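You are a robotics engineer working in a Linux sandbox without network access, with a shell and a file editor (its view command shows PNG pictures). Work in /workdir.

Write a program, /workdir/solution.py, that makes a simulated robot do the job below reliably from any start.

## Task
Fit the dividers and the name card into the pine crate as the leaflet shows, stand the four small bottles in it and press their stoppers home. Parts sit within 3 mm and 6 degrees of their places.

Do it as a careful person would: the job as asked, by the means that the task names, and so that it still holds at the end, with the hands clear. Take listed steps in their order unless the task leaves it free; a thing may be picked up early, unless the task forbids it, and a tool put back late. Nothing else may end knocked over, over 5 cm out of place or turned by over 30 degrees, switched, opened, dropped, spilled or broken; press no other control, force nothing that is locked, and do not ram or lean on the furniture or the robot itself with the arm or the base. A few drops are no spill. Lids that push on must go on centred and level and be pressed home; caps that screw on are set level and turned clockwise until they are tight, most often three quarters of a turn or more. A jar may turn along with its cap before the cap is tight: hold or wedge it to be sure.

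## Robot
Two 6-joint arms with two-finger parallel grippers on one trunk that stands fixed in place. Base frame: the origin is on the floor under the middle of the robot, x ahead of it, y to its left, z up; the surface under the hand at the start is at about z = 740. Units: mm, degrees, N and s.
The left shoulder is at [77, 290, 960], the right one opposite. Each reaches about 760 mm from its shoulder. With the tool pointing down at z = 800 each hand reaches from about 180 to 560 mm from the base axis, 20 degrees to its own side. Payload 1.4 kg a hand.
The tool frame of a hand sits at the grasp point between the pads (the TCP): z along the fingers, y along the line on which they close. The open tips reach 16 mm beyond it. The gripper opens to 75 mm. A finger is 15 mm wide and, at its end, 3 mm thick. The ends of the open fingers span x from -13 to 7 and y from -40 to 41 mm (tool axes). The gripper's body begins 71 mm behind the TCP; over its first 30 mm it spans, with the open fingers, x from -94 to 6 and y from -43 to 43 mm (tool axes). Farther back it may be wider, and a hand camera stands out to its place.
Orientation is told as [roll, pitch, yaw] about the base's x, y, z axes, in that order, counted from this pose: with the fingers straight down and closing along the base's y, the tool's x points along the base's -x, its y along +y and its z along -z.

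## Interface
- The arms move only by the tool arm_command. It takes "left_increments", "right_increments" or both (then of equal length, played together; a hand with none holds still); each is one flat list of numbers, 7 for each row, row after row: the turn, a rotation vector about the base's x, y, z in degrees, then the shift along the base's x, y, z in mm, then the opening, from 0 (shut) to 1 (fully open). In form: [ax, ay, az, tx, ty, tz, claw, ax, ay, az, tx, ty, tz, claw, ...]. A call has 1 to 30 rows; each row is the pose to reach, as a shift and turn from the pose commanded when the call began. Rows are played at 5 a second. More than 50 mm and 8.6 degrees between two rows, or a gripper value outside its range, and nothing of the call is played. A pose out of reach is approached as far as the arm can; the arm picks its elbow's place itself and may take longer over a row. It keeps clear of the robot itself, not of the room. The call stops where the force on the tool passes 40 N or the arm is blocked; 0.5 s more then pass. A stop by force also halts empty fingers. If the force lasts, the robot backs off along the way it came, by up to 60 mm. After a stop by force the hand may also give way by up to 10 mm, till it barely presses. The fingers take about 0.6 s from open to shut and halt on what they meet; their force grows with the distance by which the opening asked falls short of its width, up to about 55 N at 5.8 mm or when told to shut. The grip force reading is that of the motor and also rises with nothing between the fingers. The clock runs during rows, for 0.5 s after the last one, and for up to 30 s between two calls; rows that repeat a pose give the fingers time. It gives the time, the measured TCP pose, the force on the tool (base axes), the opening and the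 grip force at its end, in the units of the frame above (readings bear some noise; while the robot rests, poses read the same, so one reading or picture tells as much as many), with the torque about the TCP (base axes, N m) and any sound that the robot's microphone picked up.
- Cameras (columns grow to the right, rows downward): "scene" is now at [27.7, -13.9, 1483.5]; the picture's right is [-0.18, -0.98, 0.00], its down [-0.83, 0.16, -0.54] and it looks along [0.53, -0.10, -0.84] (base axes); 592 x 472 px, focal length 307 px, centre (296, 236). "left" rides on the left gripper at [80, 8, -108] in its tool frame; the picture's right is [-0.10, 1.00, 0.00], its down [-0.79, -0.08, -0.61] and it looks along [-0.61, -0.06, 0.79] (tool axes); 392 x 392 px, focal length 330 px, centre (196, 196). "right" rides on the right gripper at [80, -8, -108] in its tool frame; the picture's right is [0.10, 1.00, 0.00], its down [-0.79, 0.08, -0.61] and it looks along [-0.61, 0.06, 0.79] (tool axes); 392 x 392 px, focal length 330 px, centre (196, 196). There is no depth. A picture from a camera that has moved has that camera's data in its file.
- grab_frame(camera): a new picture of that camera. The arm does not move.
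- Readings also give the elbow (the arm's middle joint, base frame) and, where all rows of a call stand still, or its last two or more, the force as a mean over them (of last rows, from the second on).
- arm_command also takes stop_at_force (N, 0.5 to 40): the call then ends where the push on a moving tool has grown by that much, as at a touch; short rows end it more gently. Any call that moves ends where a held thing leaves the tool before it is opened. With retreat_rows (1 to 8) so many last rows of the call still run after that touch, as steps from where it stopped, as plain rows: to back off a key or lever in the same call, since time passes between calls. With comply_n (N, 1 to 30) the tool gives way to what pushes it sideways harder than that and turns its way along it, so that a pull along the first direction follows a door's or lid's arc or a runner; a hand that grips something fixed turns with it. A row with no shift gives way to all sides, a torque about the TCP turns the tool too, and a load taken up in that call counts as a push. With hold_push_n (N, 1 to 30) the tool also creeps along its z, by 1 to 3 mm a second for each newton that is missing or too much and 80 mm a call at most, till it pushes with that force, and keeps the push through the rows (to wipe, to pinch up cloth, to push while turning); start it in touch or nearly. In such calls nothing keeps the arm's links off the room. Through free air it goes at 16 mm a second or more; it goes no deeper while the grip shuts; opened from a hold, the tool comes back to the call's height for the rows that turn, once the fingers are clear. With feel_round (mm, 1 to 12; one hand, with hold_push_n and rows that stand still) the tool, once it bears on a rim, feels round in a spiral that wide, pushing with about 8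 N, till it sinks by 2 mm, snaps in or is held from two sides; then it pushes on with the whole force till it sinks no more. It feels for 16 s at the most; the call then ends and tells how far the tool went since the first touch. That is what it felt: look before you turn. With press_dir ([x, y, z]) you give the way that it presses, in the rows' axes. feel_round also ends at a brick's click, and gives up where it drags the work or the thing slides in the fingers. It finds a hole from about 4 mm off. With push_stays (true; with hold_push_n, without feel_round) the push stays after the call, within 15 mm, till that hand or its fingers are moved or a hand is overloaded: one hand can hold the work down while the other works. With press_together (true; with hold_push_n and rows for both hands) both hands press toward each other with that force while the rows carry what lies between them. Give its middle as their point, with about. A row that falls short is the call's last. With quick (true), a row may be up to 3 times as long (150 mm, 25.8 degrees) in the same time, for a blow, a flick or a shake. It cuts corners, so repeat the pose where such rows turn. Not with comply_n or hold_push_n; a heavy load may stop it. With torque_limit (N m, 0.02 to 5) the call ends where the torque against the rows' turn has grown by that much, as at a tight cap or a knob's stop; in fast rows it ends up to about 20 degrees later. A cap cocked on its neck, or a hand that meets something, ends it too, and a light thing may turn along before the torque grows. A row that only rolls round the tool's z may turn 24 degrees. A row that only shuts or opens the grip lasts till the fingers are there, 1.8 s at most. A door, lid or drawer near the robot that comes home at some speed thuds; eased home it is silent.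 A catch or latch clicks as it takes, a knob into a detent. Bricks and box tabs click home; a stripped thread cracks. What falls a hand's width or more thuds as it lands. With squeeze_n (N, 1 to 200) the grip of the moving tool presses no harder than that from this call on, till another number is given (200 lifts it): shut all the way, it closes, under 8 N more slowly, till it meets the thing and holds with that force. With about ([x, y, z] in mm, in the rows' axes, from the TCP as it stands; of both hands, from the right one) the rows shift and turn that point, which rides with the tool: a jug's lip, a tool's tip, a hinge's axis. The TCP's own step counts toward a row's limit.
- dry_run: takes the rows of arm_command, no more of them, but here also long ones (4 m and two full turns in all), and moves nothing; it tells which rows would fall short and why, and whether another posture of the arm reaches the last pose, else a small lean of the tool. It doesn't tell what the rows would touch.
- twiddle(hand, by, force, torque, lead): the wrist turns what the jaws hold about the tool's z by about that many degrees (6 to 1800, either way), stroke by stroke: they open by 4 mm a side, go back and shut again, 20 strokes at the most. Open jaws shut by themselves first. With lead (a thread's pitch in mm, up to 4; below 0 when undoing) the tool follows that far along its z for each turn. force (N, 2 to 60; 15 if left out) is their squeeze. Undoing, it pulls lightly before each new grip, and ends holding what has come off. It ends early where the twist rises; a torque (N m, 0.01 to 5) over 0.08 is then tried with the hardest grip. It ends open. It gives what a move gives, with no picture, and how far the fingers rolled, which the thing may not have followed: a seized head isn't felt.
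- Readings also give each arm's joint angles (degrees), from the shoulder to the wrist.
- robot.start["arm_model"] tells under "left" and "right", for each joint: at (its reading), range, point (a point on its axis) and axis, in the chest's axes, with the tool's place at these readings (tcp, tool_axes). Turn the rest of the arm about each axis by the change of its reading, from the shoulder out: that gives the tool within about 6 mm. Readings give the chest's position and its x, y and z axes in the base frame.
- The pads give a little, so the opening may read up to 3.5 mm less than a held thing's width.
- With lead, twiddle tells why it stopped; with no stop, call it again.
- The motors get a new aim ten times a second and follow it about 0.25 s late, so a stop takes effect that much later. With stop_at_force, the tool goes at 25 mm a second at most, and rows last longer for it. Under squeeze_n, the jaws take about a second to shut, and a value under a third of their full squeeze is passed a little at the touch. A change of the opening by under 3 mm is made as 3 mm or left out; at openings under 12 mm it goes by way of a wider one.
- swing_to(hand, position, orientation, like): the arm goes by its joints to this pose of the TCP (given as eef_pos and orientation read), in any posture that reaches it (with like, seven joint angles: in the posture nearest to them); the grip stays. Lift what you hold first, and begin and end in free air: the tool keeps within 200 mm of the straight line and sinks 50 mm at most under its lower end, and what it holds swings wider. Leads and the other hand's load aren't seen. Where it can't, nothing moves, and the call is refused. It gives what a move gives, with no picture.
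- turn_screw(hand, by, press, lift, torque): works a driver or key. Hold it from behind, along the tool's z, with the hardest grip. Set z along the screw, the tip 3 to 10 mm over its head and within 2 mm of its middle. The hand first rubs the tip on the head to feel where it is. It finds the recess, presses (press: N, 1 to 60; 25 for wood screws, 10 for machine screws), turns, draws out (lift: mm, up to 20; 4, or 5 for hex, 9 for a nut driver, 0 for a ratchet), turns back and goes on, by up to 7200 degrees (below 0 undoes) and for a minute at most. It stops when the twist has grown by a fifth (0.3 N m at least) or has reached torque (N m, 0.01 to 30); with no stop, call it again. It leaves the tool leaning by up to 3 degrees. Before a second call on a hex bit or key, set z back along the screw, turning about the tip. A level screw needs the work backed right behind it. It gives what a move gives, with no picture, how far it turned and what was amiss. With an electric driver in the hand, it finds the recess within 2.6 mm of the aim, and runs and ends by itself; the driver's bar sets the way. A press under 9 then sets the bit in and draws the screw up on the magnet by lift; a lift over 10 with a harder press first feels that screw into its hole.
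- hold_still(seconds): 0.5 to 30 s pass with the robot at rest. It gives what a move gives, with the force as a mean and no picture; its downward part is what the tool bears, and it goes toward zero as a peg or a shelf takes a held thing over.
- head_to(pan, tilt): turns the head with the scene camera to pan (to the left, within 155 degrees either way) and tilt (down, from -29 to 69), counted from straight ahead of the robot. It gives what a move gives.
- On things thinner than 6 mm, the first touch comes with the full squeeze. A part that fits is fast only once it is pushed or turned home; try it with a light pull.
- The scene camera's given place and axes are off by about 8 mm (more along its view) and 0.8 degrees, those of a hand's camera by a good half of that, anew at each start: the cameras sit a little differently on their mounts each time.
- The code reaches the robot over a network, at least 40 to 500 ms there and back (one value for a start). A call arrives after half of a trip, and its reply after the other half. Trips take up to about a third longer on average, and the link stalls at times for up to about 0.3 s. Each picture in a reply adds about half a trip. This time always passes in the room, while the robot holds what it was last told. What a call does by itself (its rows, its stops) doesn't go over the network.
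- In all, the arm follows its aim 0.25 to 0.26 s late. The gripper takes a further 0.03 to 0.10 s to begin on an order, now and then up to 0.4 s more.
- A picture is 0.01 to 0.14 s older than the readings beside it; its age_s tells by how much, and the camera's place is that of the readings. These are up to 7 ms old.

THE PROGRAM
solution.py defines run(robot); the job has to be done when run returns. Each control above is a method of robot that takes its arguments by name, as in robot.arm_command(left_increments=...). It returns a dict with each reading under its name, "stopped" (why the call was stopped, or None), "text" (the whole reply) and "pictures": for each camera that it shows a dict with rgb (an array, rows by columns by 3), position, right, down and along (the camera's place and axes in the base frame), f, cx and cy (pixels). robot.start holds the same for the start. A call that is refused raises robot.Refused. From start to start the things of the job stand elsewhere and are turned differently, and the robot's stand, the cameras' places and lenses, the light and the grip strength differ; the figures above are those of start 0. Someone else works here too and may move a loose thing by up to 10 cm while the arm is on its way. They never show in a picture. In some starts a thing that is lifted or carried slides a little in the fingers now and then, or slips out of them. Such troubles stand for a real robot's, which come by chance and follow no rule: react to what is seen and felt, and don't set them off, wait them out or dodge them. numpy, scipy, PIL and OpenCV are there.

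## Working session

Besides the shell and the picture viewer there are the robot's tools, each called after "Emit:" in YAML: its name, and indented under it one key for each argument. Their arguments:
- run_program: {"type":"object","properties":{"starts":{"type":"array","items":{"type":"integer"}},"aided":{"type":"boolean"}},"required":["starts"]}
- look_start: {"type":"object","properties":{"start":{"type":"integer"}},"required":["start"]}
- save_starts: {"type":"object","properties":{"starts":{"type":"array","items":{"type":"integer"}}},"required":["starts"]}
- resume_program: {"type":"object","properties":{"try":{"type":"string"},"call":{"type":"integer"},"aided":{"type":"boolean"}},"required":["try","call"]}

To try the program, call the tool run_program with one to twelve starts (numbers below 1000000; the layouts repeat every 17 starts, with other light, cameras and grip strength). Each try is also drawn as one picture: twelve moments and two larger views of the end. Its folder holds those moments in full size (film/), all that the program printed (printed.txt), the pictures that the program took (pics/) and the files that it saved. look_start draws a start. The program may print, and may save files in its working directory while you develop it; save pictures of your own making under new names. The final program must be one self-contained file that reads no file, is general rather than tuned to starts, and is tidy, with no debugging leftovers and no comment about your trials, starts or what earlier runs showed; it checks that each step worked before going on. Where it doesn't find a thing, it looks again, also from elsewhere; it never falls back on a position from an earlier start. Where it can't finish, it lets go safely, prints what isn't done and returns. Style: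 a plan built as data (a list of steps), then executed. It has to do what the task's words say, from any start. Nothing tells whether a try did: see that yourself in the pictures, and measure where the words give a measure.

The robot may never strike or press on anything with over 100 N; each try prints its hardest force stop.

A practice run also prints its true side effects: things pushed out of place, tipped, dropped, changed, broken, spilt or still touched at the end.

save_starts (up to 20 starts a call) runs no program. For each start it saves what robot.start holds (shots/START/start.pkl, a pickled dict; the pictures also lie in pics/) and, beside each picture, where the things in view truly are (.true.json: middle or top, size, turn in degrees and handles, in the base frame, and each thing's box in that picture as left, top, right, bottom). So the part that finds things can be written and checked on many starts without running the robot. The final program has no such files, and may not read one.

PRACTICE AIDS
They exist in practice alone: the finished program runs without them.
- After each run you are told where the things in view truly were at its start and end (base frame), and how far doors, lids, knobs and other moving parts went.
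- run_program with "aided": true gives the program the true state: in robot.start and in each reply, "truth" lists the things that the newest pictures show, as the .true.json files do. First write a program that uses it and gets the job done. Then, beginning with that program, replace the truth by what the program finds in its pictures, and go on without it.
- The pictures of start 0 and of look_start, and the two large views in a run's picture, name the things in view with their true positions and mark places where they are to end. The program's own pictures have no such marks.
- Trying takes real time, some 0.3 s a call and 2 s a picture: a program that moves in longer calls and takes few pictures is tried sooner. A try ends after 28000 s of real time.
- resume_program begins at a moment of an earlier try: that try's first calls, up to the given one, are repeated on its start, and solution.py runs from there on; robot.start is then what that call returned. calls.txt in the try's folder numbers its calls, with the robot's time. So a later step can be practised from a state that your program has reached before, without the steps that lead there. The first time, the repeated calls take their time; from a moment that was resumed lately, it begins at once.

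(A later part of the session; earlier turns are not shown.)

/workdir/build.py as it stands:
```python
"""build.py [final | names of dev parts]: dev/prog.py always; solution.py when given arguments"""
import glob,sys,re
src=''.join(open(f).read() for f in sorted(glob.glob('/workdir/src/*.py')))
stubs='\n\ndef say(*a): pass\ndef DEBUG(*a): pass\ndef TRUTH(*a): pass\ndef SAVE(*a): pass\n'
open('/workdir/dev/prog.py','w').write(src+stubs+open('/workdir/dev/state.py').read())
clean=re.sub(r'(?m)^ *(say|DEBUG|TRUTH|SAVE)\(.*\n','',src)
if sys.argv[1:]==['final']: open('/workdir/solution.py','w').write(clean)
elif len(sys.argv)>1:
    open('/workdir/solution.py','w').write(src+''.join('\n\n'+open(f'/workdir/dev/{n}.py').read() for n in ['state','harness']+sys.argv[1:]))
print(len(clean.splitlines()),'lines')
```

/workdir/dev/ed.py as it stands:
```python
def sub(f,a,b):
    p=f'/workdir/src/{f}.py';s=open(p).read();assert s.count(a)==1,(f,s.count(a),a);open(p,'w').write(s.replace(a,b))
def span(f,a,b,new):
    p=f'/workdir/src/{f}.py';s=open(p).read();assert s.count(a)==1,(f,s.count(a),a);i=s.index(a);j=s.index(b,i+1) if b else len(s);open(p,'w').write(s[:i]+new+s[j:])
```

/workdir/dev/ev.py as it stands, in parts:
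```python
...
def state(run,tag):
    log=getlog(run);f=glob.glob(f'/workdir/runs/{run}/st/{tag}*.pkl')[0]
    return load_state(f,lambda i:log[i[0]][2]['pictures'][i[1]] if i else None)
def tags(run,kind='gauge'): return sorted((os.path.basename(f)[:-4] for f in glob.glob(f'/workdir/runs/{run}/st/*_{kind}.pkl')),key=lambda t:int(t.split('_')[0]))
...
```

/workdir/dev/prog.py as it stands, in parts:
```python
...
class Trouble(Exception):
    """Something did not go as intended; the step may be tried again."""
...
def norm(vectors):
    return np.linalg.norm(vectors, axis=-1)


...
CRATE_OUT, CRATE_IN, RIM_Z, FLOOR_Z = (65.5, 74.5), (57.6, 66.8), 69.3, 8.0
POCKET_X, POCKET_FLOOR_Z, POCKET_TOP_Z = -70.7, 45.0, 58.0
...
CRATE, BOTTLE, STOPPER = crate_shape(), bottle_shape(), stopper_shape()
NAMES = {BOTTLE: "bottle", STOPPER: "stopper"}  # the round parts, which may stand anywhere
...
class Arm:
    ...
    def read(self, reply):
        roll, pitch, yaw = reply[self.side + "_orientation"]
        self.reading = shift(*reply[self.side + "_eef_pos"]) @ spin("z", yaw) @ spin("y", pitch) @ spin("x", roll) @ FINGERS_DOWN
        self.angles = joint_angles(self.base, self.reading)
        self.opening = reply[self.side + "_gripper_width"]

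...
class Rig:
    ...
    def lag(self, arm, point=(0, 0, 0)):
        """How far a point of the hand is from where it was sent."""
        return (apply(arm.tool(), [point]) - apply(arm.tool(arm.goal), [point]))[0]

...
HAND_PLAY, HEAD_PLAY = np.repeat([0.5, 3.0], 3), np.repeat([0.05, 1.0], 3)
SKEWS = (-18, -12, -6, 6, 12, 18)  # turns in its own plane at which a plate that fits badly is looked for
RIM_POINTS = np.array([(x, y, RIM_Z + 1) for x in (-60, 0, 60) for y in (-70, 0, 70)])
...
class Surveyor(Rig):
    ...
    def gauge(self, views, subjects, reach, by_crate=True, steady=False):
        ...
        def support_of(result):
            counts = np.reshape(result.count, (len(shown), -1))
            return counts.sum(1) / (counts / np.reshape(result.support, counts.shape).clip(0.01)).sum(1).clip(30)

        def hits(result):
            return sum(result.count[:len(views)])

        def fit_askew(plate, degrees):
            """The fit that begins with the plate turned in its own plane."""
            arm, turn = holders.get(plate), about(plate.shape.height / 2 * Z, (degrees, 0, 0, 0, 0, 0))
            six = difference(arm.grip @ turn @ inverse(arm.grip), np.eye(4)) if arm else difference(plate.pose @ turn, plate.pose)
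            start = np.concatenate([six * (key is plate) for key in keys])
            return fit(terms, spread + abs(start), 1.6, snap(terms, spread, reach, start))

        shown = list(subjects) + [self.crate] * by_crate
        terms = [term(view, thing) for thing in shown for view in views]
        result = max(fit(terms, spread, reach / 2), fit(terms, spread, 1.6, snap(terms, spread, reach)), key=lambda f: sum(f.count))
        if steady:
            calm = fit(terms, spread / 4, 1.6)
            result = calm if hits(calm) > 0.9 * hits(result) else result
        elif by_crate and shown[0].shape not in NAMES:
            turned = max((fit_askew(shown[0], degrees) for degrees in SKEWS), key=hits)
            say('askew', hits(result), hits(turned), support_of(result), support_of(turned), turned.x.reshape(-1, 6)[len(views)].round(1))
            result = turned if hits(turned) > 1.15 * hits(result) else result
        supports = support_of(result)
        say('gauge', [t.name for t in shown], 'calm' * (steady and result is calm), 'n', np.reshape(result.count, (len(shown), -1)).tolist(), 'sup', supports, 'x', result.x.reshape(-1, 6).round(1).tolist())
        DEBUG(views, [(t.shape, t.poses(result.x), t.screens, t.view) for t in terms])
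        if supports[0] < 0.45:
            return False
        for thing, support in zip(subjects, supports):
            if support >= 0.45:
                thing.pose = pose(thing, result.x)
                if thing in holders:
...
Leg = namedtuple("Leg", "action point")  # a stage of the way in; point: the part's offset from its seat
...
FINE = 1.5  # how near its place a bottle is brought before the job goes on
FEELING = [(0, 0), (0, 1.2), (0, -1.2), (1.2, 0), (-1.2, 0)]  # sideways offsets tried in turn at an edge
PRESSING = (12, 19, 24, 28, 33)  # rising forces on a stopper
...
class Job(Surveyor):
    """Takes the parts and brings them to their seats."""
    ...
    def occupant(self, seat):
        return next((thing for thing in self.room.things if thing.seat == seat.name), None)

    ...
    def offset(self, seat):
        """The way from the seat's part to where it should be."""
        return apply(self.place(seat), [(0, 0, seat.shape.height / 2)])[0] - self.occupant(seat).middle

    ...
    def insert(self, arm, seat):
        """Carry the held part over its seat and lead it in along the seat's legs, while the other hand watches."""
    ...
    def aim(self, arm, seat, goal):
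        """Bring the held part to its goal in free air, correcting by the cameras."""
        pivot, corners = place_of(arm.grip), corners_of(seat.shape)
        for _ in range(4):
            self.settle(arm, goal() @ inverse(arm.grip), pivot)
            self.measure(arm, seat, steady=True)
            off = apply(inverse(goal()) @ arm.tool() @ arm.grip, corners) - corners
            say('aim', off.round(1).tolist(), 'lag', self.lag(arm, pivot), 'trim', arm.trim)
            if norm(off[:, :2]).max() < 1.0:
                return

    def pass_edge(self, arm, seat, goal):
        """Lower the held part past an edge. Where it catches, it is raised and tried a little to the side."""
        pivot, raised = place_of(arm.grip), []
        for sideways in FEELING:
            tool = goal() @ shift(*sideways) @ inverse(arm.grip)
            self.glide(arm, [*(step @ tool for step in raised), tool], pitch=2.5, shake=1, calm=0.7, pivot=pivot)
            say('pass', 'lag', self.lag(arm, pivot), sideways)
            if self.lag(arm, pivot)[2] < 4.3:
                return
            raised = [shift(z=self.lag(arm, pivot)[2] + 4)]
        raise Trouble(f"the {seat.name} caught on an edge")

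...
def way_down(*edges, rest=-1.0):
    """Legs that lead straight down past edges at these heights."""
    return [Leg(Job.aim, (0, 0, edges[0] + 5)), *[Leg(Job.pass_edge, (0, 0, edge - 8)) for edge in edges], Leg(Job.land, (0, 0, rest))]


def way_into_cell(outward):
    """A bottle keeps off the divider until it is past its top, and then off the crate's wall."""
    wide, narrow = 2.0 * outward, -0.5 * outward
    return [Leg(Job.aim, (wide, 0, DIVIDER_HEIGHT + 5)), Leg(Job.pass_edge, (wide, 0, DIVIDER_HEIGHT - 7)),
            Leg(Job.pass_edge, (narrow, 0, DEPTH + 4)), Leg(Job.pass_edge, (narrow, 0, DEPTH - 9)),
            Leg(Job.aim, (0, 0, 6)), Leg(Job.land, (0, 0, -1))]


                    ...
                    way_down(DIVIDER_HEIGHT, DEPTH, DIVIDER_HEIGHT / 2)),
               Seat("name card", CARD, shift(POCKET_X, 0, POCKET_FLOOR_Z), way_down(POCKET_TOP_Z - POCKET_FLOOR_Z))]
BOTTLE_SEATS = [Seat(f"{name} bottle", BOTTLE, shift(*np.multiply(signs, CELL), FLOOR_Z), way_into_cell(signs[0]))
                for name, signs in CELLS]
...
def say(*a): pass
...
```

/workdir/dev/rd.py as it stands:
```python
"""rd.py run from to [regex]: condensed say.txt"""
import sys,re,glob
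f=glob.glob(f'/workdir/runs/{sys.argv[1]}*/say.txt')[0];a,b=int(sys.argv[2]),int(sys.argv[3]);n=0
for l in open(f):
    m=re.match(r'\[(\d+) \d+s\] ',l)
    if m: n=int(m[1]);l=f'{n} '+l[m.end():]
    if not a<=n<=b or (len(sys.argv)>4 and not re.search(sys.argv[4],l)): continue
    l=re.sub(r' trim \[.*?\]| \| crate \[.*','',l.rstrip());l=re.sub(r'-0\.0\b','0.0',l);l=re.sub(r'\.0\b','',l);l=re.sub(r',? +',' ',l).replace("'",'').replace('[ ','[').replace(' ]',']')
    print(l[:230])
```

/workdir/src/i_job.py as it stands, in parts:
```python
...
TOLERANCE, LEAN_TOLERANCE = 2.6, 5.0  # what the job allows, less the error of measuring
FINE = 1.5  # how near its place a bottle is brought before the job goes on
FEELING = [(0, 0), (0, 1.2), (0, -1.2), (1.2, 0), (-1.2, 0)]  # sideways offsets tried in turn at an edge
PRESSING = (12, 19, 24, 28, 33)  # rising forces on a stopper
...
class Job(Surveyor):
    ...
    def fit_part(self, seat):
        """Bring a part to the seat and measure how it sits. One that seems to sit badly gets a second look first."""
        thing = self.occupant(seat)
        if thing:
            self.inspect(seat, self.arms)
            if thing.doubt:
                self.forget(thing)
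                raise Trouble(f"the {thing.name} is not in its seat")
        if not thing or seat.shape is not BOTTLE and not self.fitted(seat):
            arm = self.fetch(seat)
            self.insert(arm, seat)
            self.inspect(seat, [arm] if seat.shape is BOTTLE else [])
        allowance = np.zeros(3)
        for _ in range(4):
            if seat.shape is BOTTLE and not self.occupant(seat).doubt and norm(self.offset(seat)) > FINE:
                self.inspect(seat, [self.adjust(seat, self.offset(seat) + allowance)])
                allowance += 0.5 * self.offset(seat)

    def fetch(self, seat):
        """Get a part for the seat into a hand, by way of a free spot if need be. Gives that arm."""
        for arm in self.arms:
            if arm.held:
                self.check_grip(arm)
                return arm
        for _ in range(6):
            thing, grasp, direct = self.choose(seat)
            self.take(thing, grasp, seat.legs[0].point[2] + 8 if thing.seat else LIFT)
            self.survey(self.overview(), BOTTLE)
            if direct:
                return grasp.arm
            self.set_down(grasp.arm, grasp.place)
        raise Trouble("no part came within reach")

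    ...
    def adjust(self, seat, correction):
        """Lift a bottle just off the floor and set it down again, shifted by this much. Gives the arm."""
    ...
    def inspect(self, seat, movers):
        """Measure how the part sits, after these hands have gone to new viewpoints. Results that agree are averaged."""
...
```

```bash
cd /workdir && python3 dev/rd.py 020_start120 540 680 'adjust|=====|hover|land|release|plan|TROUBLE|closed|lifted|aim|pass' | cut -c1-170; grep -n -i "bottle" runs/020_start120/printed.txt | head
```

```text
546 aim [[0 1.2 -1.5]] lag [0.42 -0.09 -1.24]
550 aim [[0.2 0.9 0.1]] lag [-0.25 0.24 0.28]
551 pass lag [-0.94 -0.36 -0.58] (0 0)
552 pass lag [-1.25 -1.39 0.71] (0 0)
553 pass lag [-0.75 0.03 -1.91] (0 0)
557 aim [[-0.6 0.8 0.4]] lag [-0.56 0.28 0.57]
561 aim [[0.4 -0.4 -0.7]] lag [0.31 -0.21 -0.78]
562 land lag [1.82 0.63 1.44]
563 release lag [0.73 0.06 0.26]
571 adjust [-1.77 0.14 -0.04] left tilt 25
581 closed 26.6 lag [-0.37 -0.56 -0.66] off [-0.13 0.07 -0.49 -0.2 0.39 -0.62]
582 lifted 26.6 [0.45 0.1 -1.41]
586 hover [0.29 0.15 -0.8]
587 land lag [1.66 0.25 2.07]
588 release lag [1.1 0.7 1.03]
596 adjust [0.63 -2.81 -0.05] left tilt 25
604 closed 26.6 lag [0.77 -0.05 -1.05] off [-0.06 0.01 -0.35 0.24 -0.5 -1.28]
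605 lifted 26.6 [1.4 -0.1 0.8]
610 hover [-0.51 -0.05 -2.29]
611 land lag [1.46 0.14 2.48]
612 release lag [1.1 0.98 1.35]
620 adjust [-2.34 2.53 -0.02] left tilt 25
628 closed 26.6 lag [0.95 -0.42 -0.05] off [-0.17 0.21 -0.45 1.48 0.14 -0.74]
629 lifted 26.6 [0.86 0.53 -2.54]
634 hover [0.9 -0.52 -0.58]
635 land lag [1.44 -0.11 1.73]
636 release lag [0.75 0.43 0.81]
644 adjust [1.84 -0.26 -0.] left tilt 25
653 closed 26.6 lag [0.52 0.05 0.3] off [-0.12 0.16 -0.41 1.02 -0.43 -0.14]
654 lifted 26.6 [1.64 -0.18 -0.74]
659 hover [0.52 0.08 0.4]
660 land lag [1.02 -1.49 2.27]
661 release lag [0.53 0.2 0.34]
669 ===== stand the front right bottle in the crate
669 plan bottle [589. -268. 844.] 0 right tilt 40 [-2. 0. 180.] lean 0 score 38 direct
677 closed 26.6 lag [-0.2 -0.25 0.84] off [-0.03 0.36 -0.1 1.27 0.11 0.05]
678 lifted 26.6 [-0.39 1.4 -1.83]
```

```bash
cd /workdir && python3 - <<'EOF'
import sys; sys.path.insert(0,'/workdir/dev')
from ed import *
span('h_survey','''        def hits(result):''','''        def fit_askew''','''        def hits(result):
            return sum(result.count[:len(views)])

        def merit(result):
            return hits(result) * support_of(result)[0]

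''')
span('h_survey','''        elif by_crate and shown[0].shape not in NAMES''','''        supports = support_of''','''        elif by_crate and shown[0].shape not in NAMES:
            turned = max((fit_askew(shown[0], degrees) for degrees in SKEWS), key=merit)
            say('askew', round(merit(result)), round(merit(turned)), turned.x.reshape(-1, 6)[len(views)].round(1))
            result = turned if merit(turned) > 1.2 * merit(result) else result
''')
sub('h_survey',"turns in its own plane at which a plate that fits badly is looked for","turns in its own plane at which a plate is also looked for")
sub('i_job','''            if norm(off[:, :2]).max() < 1.0:
                return
''','''            if norm(off[:, :2]).max() < 1.0:
                return
            if norm(off[:, :2]).max() > 3.5 and self.lag(arm, pivot)[2] > CAUGHT:
                raise Trouble(f"the {seat.name} came to rest on an edge")
''')
sub('i_job','''            if self.lag(arm, pivot)[2] < 4.3:''','''            if self.lag(arm, pivot)[2] < CAUGHT:''')
sub('i_job','''FEELING = ''','''CAUGHT = 4.3  # a part that stays this far above where it was sent rests on something
FEELING = ''')
sub('j_plan','''def way_into_cell(outward):''','''def way_into_pocket():
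    """The card keeps off the crate's rim until it is past it."""
    rim, edge = RIM_Z - POCKET_FLOOR_Z, POCKET_TOP_Z - POCKET_FLOOR_Z
    return [Leg(Job.aim, (-1.5, 0, rim + 5)), Leg(Job.pass_edge, (-1, 0, edge + 5)), *way_down(edge)]


def way_into_cell(outward):''')
sub('j_plan','way_down(POCKET_TOP_Z - POCKET_FLOOR_Z))]','way_into_pocket())]')
EOF
python3 build.py; cat > dev/t56.py <<'EOF'
from ev import *
import prog
rows=[]
for run in sys.argv[1:]:
    T=tags(run,'step');txt=open(f'/workdir/runs/{run}/say.txt').read()
    steps=[(int(m[1]),m[2]) for m in re.finditer(r'\[(\d+) \d+s\] ===== (.*)',txt)]
    adj=[(int(m[1]),np.array(m[2].split(),float),m[3],int(m[4])) for m in re.finditer(r'\[(\d+) \d+s\] adjust \[(.*?)\] (\w+) tilt (\d+)',txt)]
    for (a,title),(b,_) in zip(steps,steps[1:]):
        if not title.startswith('stand'): continue
        seat=next(s for s in BOTTLE_SEATS if s.name in title)
        try: job=state(run,'%03d_step'%b)[0]
        except Exception as e: print(e);continue
        if not job.occupant(seat): continue
        seq=[x[1] for x in adj if a<=x[0]<b]+[job.offset(seat)]
        print(run[4:],seat.name,[x[2][0]+str(x[3]) for x in adj if a<=x[0]<b],' '.join('(%.1f,%.1f)'%tuple(o[:2]) for o in seq),flush=True)
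EOF
cd dev; OMP_NUM_THREADS=1 python3 t56.py $(ls -d ../runs/013_* ../runs/020_* | xargs -n1 basename) > /tmp/adj.txt; grep -v '\[\]' /tmp/adj.txt; grep -c '\[\]' /tmp/adj.txt
```

```text
2129 lines
start102 back left bottle ['l30'] (-1.0,-1.4) (-0.5,0.2)
start102 back right bottle ['r35', 'r35', 'r35', 'r35'] (-0.3,-1.9) (-0.9,-1.5) (0.5,-2.1) (-1.6,1.3) (0.6,1.5)
start103 back right bottle ['r45', 'r45', 'r45', 'r45'] (1.5,-0.4) (-0.1,2.6) (-1.3,-2.5) (1.4,3.3) (0.7,-2.7)
start103 back right bottle ['r45'] (0.6,-3.0) (-1.5,0.0)
start104 back left bottle ['l30'] (1.7,-0.0) (0.7,0.0)
start104 back right bottle ['r60', 'l35', 'r60', 'r60'] (1.4,1.7) (3.4,2.5) (0.1,-3.0) (-1.6,1.8) (2.6,2.6)
start104 back right bottle ['l35', 'r60', 'l40', 'r60'] (1.9,2.3) (2.7,-1.4) (0.0,2.7) (-1.7,1.0) (-0.3,-1.6)
start105 back left bottle ['l25', 'l25', 'l25'] (-1.5,0.8) (2.1,-0.9) (-1.6,1.0) (-0.3,-0.2)
start105 front left bottle ['l25', 'l25', 'l25', 'l25'] (1.6,-0.2) (-1.9,0.9) (-1.9,1.4) (-1.6,1.4) (-26.8,8.9)
start105 front left bottle ['l25', 'l25', 'l25', 'l25'] (1.7,-0.4) (-2.6,1.1) (-2.2,-0.3) (-0.5,2.2) (1.1,-0.9)
start105 front right bottle ['l25'] (-1.4,1.2) (1.2,0.4)
start105 front right bottle ['r35', 'l25'] (-1.6,-6.5) (-2.9,-0.4) (1.1,0.2)
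start105 front left bottle ['l25', 'l25', 'l25'] (2.3,-0.7) (-1.8,3.6) (-1.7,-1.2) (-0.3,0.2)
start106 back left bottle ['l25'] (-1.5,1.1) (-1.3,0.1)
start106 back right bottle ['r45', 'r45', 'l30', 'l25'] (0.5,-1.6) (1.9,-2.0) (-0.9,-6.6) (-1.4,5.6) (1.4,-0.7)
start106 front left bottle ['l25'] (1.8,1.1) (0.2,-0.1)
start106 front right bottle ['l25', 'l25', 'l25', 'l25'] (-2.1,1.1) (-1.9,-0.8) (1.9,-2.8) (1.6,0.3) (-0.3,1.1)
start107 back left bottle ['l25', 'l25'] (-0.6,-1.7) (1.8,-0.3) (-0.7,0.3)
start107 front left bottle ['l25', 'l25'] (0.4,2.1) (1.4,1.0) (-0.8,-0.8)
start107 front right bottle ['r25'] (-1.9,-1.8) (-0.1,-1.4)
start108 back left bottle ['l25', 'l25'] (-1.1,-1.1) (-0.9,2.1) (-0.2,-0.3)
start108 front left bottle ['l25'] (-1.8,0.5) (-0.1,0.7)
start109 back right bottle ['r40', 'r40', 'r40', 'r40'] (-0.4,-1.8) (2.4,2.1) (-1.1,-3.1) (-1.8,1.1) (2.9,-0.4)
start109 back right bottle ['r40'] (2.7,-0.6) (-1.1,0.1)
start109 front right bottle ['r35', 'r40', 'r35'] (-2.5,0.2) (0.5,-3.5) (1.6,1.4) (-0.8,0.2)
start110 back right bottle ['r55', 'r55', 'r55', 'r60'] (1.4,0.8) (-1.6,-3.3) (1.4,-1.1) (-1.9,-0.5) (2.7,0.5)
start110 back right bottle ['r55', 'r60'] (2.7,0.3) (-9.0,-0.0) (1.0,-0.4)
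start111 back left bottle ['l25', 'l25', 'l25', 'l25'] (-1.9,0.4) (-0.1,2.5) (0.3,-1.6) (-2.0,0.5) (-1.4,-0.4)
start111 back right bottle ['l25'] (1.4,-2.4) (-1.1,-1.1)
start112 back right bottle ['l25'] (-2.1,-1.1) (-1.0,0.1)
start112 front left bottle ['l25'] (-1.4,0.7) (-0.2,-0.2)
start113 back left bottle ['l25'] (1.1,-1.1) (-0.8,0.6)
start113 back right bottle ['l25', 'l25'] (-0.1,-3.0) (-0.8,-2.1) (-1.2,-0.7)
start113 front right bottle ['l25', 'l25'] (-0.3,-2.3) (-3.3,-0.6) (0.0,-1.1)
start114 back left bottle ['l25'] (1.3,1.5) (-0.3,1.3)
start114 front right bottle ['l25', 'l25'] (1.3,0.9) (-1.2,1.8) (0.1,0.4)
start115 back left bottle ['l30'] (-0.2,1.6) (-0.1,0.6)
start116 back left bottle ['l40'] (-1.7,-2.0) (-1.0,0.3)
start116 back right bottle ['r40', 'r40', 'r40'] (0.3,-2.3) (1.3,-1.6) (-1.1,-1.0) (-1.2,-0.4)
start117 back right bottle ['l35', 'l35', 'r60', 'r60'] (0.1,2.5) (1.0,1.8) (-0.7,-2.0) (-0.4,-3.2) (0.3,2.5)
start117 front right bottle ['l25'] (-0.4,1.5) (0.8,-0.6)
start118 front left bottle ['l25'] (-0.7,-2.0) (-1.4,0.2)
start118 front right bottle ['l25', 'l25'] (-2.0,-0.4) (-0.7,1.4) (0.1,-0.5)
start119 front left bottle ['l25'] (-1.4,1.1) (1.4,-0.3)
start119 front right bottle ['r25', 'r40'] (-1.4,-1.7) (1.7,-0.6) (-1.2,0.2)
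start120 front left bottle ['l25', 'l25', 'l25', 'l25'] (-1.8,0.1) (0.6,-2.8) (-2.3,2.5) (1.8,-0.3) (-0.1,2.3)
start121 back right bottle ['l40', 'r60', 'l35', 'r60'] (1.2,2.1) (1.8,0.6) (3.0,1.3) (-1.1,-1.8) (-1.4,1.3)
start121 back right bottle ['r60', 'r60', 'r60'] (-1.9,1.1) (3.2,0.5) (1.6,0.6) (1.3,0.0)
start122 front left bottle ['l25', 'l25', 'l25'] (-1.0,2.9) (-1.4,1.1) (-0.8,2.3) (0.2,0.0)
start122 front right bottle ['l25', 'l25', 'l25', 'l25'] (0.2,1.9) (-0.7,1.8) (1.6,-0.3) (-0.8,-2.5) (-0.8,2.1)
start123 back right bottle ['l30'] (1.5,-0.8) (-1.4,-0.2)
start123 front right bottle ['l25'] (-2.2,0.7) (-0.1,-0.5)
start124 back right bottle ['l25', 'l25', 'l25', 'l25'] (-1.0,1.4) (0.4,2.5) (-1.1,-1.6) (2.1,-3.9) (0.3,-0.3)
start124 front left bottle ['l25'] (2.5,1.3) (0.7,-0.4)
start124 back left bottle ['l25', 'l25', 'l25'] (-1.8,0.3) (-1.5,2.9) (2.0,-2.4) (-0.8,1.1)
start125 back left bottle ['l25', 'l25'] (2.3,1.4) (-2.1,0.6) (-0.1,1.3)
start125 back right bottle ['l25'] (-1.5,0.7) (0.9,-0.5)
51
```

```bash
cd /workdir && python3 - <<'EOF'
import re,numpy as np
np.set_printoptions(precision=2,suppress=True)
E=[];pairs=[];first=[];by={}
for l in open('/tmp/adj.txt'):
    m=re.match(r'(\S+) (\w+ \w+) bottle \[(.*?)\] (.*)',l)
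    if not m: continue
    arms=re.findall(r"'(\w+)'",m[3]);o=np.array([eval(t) for t in m[4].split()])
    first.append(o[0])
    al=np.zeros(2);es=[]
    for k,a in enumerate(arms):
        e=-o[k+1]-al;al=al+0.5*o[k+1]
        if np.abs(e).max()>5: es.append(None);continue
        es.append(e);E.append(e);by.setdefault((m[2],a[0],int(a[1:])>35),[]).append(e)
        if k and es[k-1] is not None and arms[k-1][0]==a[0]: pairs.append((es[k-1],e,k))
E=np.array(E);print(len(E),E.mean(0),E.std(0),'within 1.5',(np.linalg.norm(E,axis=1)<1.5).mean())
first=np.array(first);print('first',len(first),first.mean(0),first.std(0),(np.linalg.norm(first,axis=1)<1.5).mean())
A=np.array([p[0] for p in pairs]);B=np.array([p[1] for p in pairs])
print(len(A),'slope',(A*B).sum(0)/(A*A).sum(0),(A*B).sum()/(A*A).sum())
for k,v in sorted(by.items()): print(k,len(v),np.mean(v,0),np.std(v,0))
EOF
```

```text
127 [ 0.14 -0.07] [1.58 1.57] within 1.5 0.3464566929133858
first 108 [-0.25 -0.11] [1.22 1.32] 0.4537037037037037
59 slope [0.46 0.22] 0.3222219278608613
('back left', 'l', False) 22 [ 0.38 -0.63] [1.13 0.98]
('back left', 'l', True) 1 [ 1.  -0.3] [0. 0.]
('back right', 'l', False) 17 [-0.24  0.76] [1.28 1.49]
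('back right', 'l', True) 2 [-0.73 -1.12] [1.07 0.53]
('back right', 'r', False) 4 [0.76 1.12] [0.69 1.19]
('back right', 'r', True) 31 [-0.69  0.09] [1.89 1.9 ]
('front left', 'l', False) 25 [ 1.11 -0.86] [1.47 1.31]
('front right', 'l', False) 18 [0.3 0.1] [1.21 1.34]
('front right', 'r', False) 5 [0.11 1.35] [1.52 1.13]
('front right', 'r', True) 2 [-0.75  0.23] [1.1  0.13]
```

```bash
cd /workdir && python3 - <<'EOF'
import sys; sys.path.insert(0,'/workdir/dev')
from ed import *
sub('i_job','''FINE = 1.5  # how near its place a bottle is brought before the job goes on
''','''FINE = (1.5, 1.5, 1.5, 1.8, 1.8, 2.0, 2.0, 2.2)  # how near its place a bottle is to be, try by try, before the job goes on
''')
span('i_job','''        for _ in range(4):
            if seat.shape is BOTTLE and not self.occupant(seat).doubt''','''    def fetch''','''        for tries, limit in enumerate(FINE):
            if seat.shape is not BOTTLE or self.occupant(seat).doubt or norm(self.offset(seat)) < limit:
                return
            self.inspect(seat, [self.adjust(seat, self.offset(seat) + allowance)])
            allowance += self.offset(seat) / (tries + 3)

''')
EOF
python3 build.py && sed -n '/def fit_part/,/def fetch/p' src/i_job.py && cd dev && (OMP_NUM_THREADS=1 python3 mock.py 1 2>&1 | tail -5 & OMP_NUM_THREADS=1 python3 mock.py 6 2>&1 | tail -5; wait); cat resume.txt; sed -n '/def resumed/,/^def /p' harness.py
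```

```text
2130 lines
    def fit_part(self, seat):
        """Bring a part to the seat and measure how it sits. One that seems to sit badly gets a second look first."""
        thing = self.occupant(seat)
        if thing:
            self.inspect(seat, self.arms)
            if thing.doubt:
                self.forget(thing)
                raise Trouble(f"the {thing.name} is not in its seat")
        if not thing or seat.shape is not BOTTLE and not self.fitted(seat):
            arm = self.fetch(seat)
            self.insert(arm, seat)
            self.inspect(seat, [arm] if seat.shape is BOTTLE else [])
        allowance = np.zeros(3)
        for tries, limit in enumerate(FINE):
            if seat.shape is not BOTTLE or self.occupant(seat).doubt or norm(self.offset(seat)) < limit:
                return
            self.inspect(seat, [self.adjust(seat, self.offset(seat) + allowance)])
            allowance += self.offset(seat) / (tries + 3)

    def fetch(self, seat):
The crate is complete.
1 lo l40:29 10 | bo r25:41>[ 425. -215.] | sh l45:12 tw[6.  0.3 2.6] 9 | na l20:25 9 | bo r60:38 10 8 | bo r50:38 9 9 | bo r50:38 8 7 | bo r40:39 8 8 | st l40:29 10 | st l45:30 10 | st r40:25 10 | st r35:31 10 7 8 || 404 calls 756 32
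The crate is complete.
6 lo l0:39 10 | sh l10:24 9 | na l10:25 9 | bo l25:42 9 9 | bo l40:37 9 8 | bo l60:37 9 8 | bo r50^90:26>[ 600. -110.] | bo l60:35 9 8 | st l25:33 10 | st l25:33 10 | st l25:33 10 | st r135^180:13>[383. -18.]93 | st r60^90:13 10 8 8 || 424 calls 841 70
/workdir/runs/013_start105/st/724_step.pkl
def resumed(robot):
    if robot.start.get('time_s',0)<=0.5 and 'pictures' in robot.start and len(robot.start['pictures'])==3: return None
    path=open('/workdir/dev/resume.txt').read().strip()
    job=load_state(path,lambda i:None)[0];job.robot=robot;TAP.base=int(_os.path.basename(path).split('_')[0]);return job
```

```bash
cd /workdir && ls runs/020_start120/st | grep step | tr '\n' ' '; sed -n 170,176p runs/020_start120/calls.txt | cut -c1-120; echo /workdir/runs/020_start120/st/173_step.pkl > dev/resume.txt; python3 build.py x_try
```

```text
000_step.pkl 027_step.pkl 055_step.pkl 064_step.pkl 126_step.pkl 173_step.pkl 229_step.pkl 285_step.pkl 319_step.pkl 356_step.pkl 391_step.pkl 430_step.pkl 435_step.pkl 477_step.pkl 525_step.pkl 669_step.pkl 707_step.pkl 739_step.pkl 750_step.pkl 781_step.pkl 792_step.pkl 823_step.pkl 833_step.pkl 859_step.pkl 867_step.pkl 873_step.pkl 170 484.6 s arm_command
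171 487.4 s arm_command
172 487.7 s grab_frame
173 488.3 s grab_frame
174 491.8 s arm_command
175 496.1 s arm_command
176 499.8 s arm_command
2130 lines
```

Emit:
resume_program:
  try: "020_start120"
  call: 173

```text
start 120: the program ran to its end; ended at 1578 s after 446 calls; force stops 0; side effects: none; picture: runs/021_start120/film.png
truly, at the start (base frame, mm): long divider middle [515.0, 270.0, 786.0], turned -90.0 degrees; short divider middle [605.0, 270.0, 786.0], turned -90.0 degrees; name card middle [435.0, 270.0, 775.0], turned -90.0 degrees; small rhubarb wine bottle middle [609.0, -189.0, 844.0], turned 137.0 degrees; small rhubarb wine bottle middle [407.0, 69.0, 844.0], turned 144.0 degrees; small rhubarb wine bottle middle [646.0, 8.0, 844.0], turned 74.0 degrees; cork stopper middle [404.0, -395.0, 755.0], turned 65.0 degrees; cork stopper middle [421.0, -330.0, 764.0], turned -15.0 degrees; cork stopper middle [386.0, -158.0, 764.0], turned 135.0 degrees; cork stopper middle [496.0, -97.0, 764.0], turned -137.0 degrees; pine bottle crate middle [530.0, 40.0, 784.0], turned -90.0 degrees; green work board middle [535.0, 40.0, 752.0], turned -90.0 degrees
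truly, at the end (base frame, mm): long divider middle [536.0, 40.0, 794.0], turned -90.0 degrees; short divider middle [536.0, 40.0, 794.0], turned 0.0 degrees; name card middle [465.0, 41.0, 820.0], turned -91.0 degrees; small rhubarb wine bottle middle [506.0, 73.0, 852.0], turned -179.0 degrees; small rhubarb wine bottle middle [566.0, 7.0, 852.0], turned 133.0 degrees; small rhubarb wine bottle middle [506.0, 6.0, 852.0], turned 115.0 degrees; small rhubarb wine bottle middle [566.0, 73.0, 852.0], turned 74.0 degrees; cork stopper middle [506.0, 6.0, 945.0], turned 135.0 degrees; cork stopper middle [506.0, 73.0, 945.0], turned 8.0 degrees; cork stopper middle [566.0, 7.0, 945.0], turned 172.0 degrees; cork stopper middle [566.0, 73.0, 945.0], turned -164.0 degrees
The crate is complete.
calls 447 sim 1578.2 real 1020 cpu 41
```

```bash
cd /workdir && python3 dev/rd.py 021_start120 0 260 'askew|=====|plan|aim|pass|land|TROUBLE|RETRY' | cut -c1-150 | head -30; python3 dev/rd.py 021_start120 0 900 'adjust|TROUBLE|RETRY' | cut -c1-120
```

```text
173 ===== fit the name card
178 askew 32 124 [13.1 -0.7 -0.2 0.7 6.8 2.]
178 plan name card [461. 43. 826.] 12 left tilt 30 [-0. -11. 50.] lean 12 score 23 direct
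196 askew 97 95 [-0.1 1.1 0.1 -1. -0.1 2.3]
202 aim [[2 -0.9 1.1] [2.4 -0.9 -1.4]] lag [1.33 -0.24 1.73]
205 aim [[-0.1 -0.4 0.5] [0.2 -0.4 0.1]] lag [-0.04 -0.43 0.1]
206 pass lag [-1.1 0.8 -0.79] (0 0)
211 aim [[0.3 -0.8 0.4] [0.7 -0.8 0.2]] lag [0.66 -0.36 0.74]
214 aim [[-0.6 -0.4 0.3] [-0.3 -0.4 -0.1]] lag [-0.05 0.16 0.54]
215 pass lag [0.1 -0.39 0.5] (0 0)
216 land lag [0.15 -0.15 1.08]
221 askew 85 88 [0.4 -0.2 -0. -0.1 -0.2 -0.8]
221 ===== stand the back left bottle in the crate
221 plan bottle [643. 9. 844.] 0 left tilt 60 [-2. 0. 179.] lean 0 score 38 direct
246 aim [[-0.4 0.1 0.6]] lag [-0.79 -0.18 0.45]
247 pass lag [1.88 -0.1 2.18] (0 0)
248 pass lag [0.5 0.46 -0.15] (0 0)
249 pass lag [-0.4 1.44 0.66] (0 0)
254 aim [[-0.4 -0.5 -0.3]] lag [0.56 -0.42 -0.15]
255 land lag [0.07 -0.45 0.96]
338 adjust [-1.83 -2.17 0.05] left tilt 25
363 adjust [-1.43 0.53 -0.06] left tilt 25
387 adjust [2.01 -1.14 -0.] left tilt 25
```

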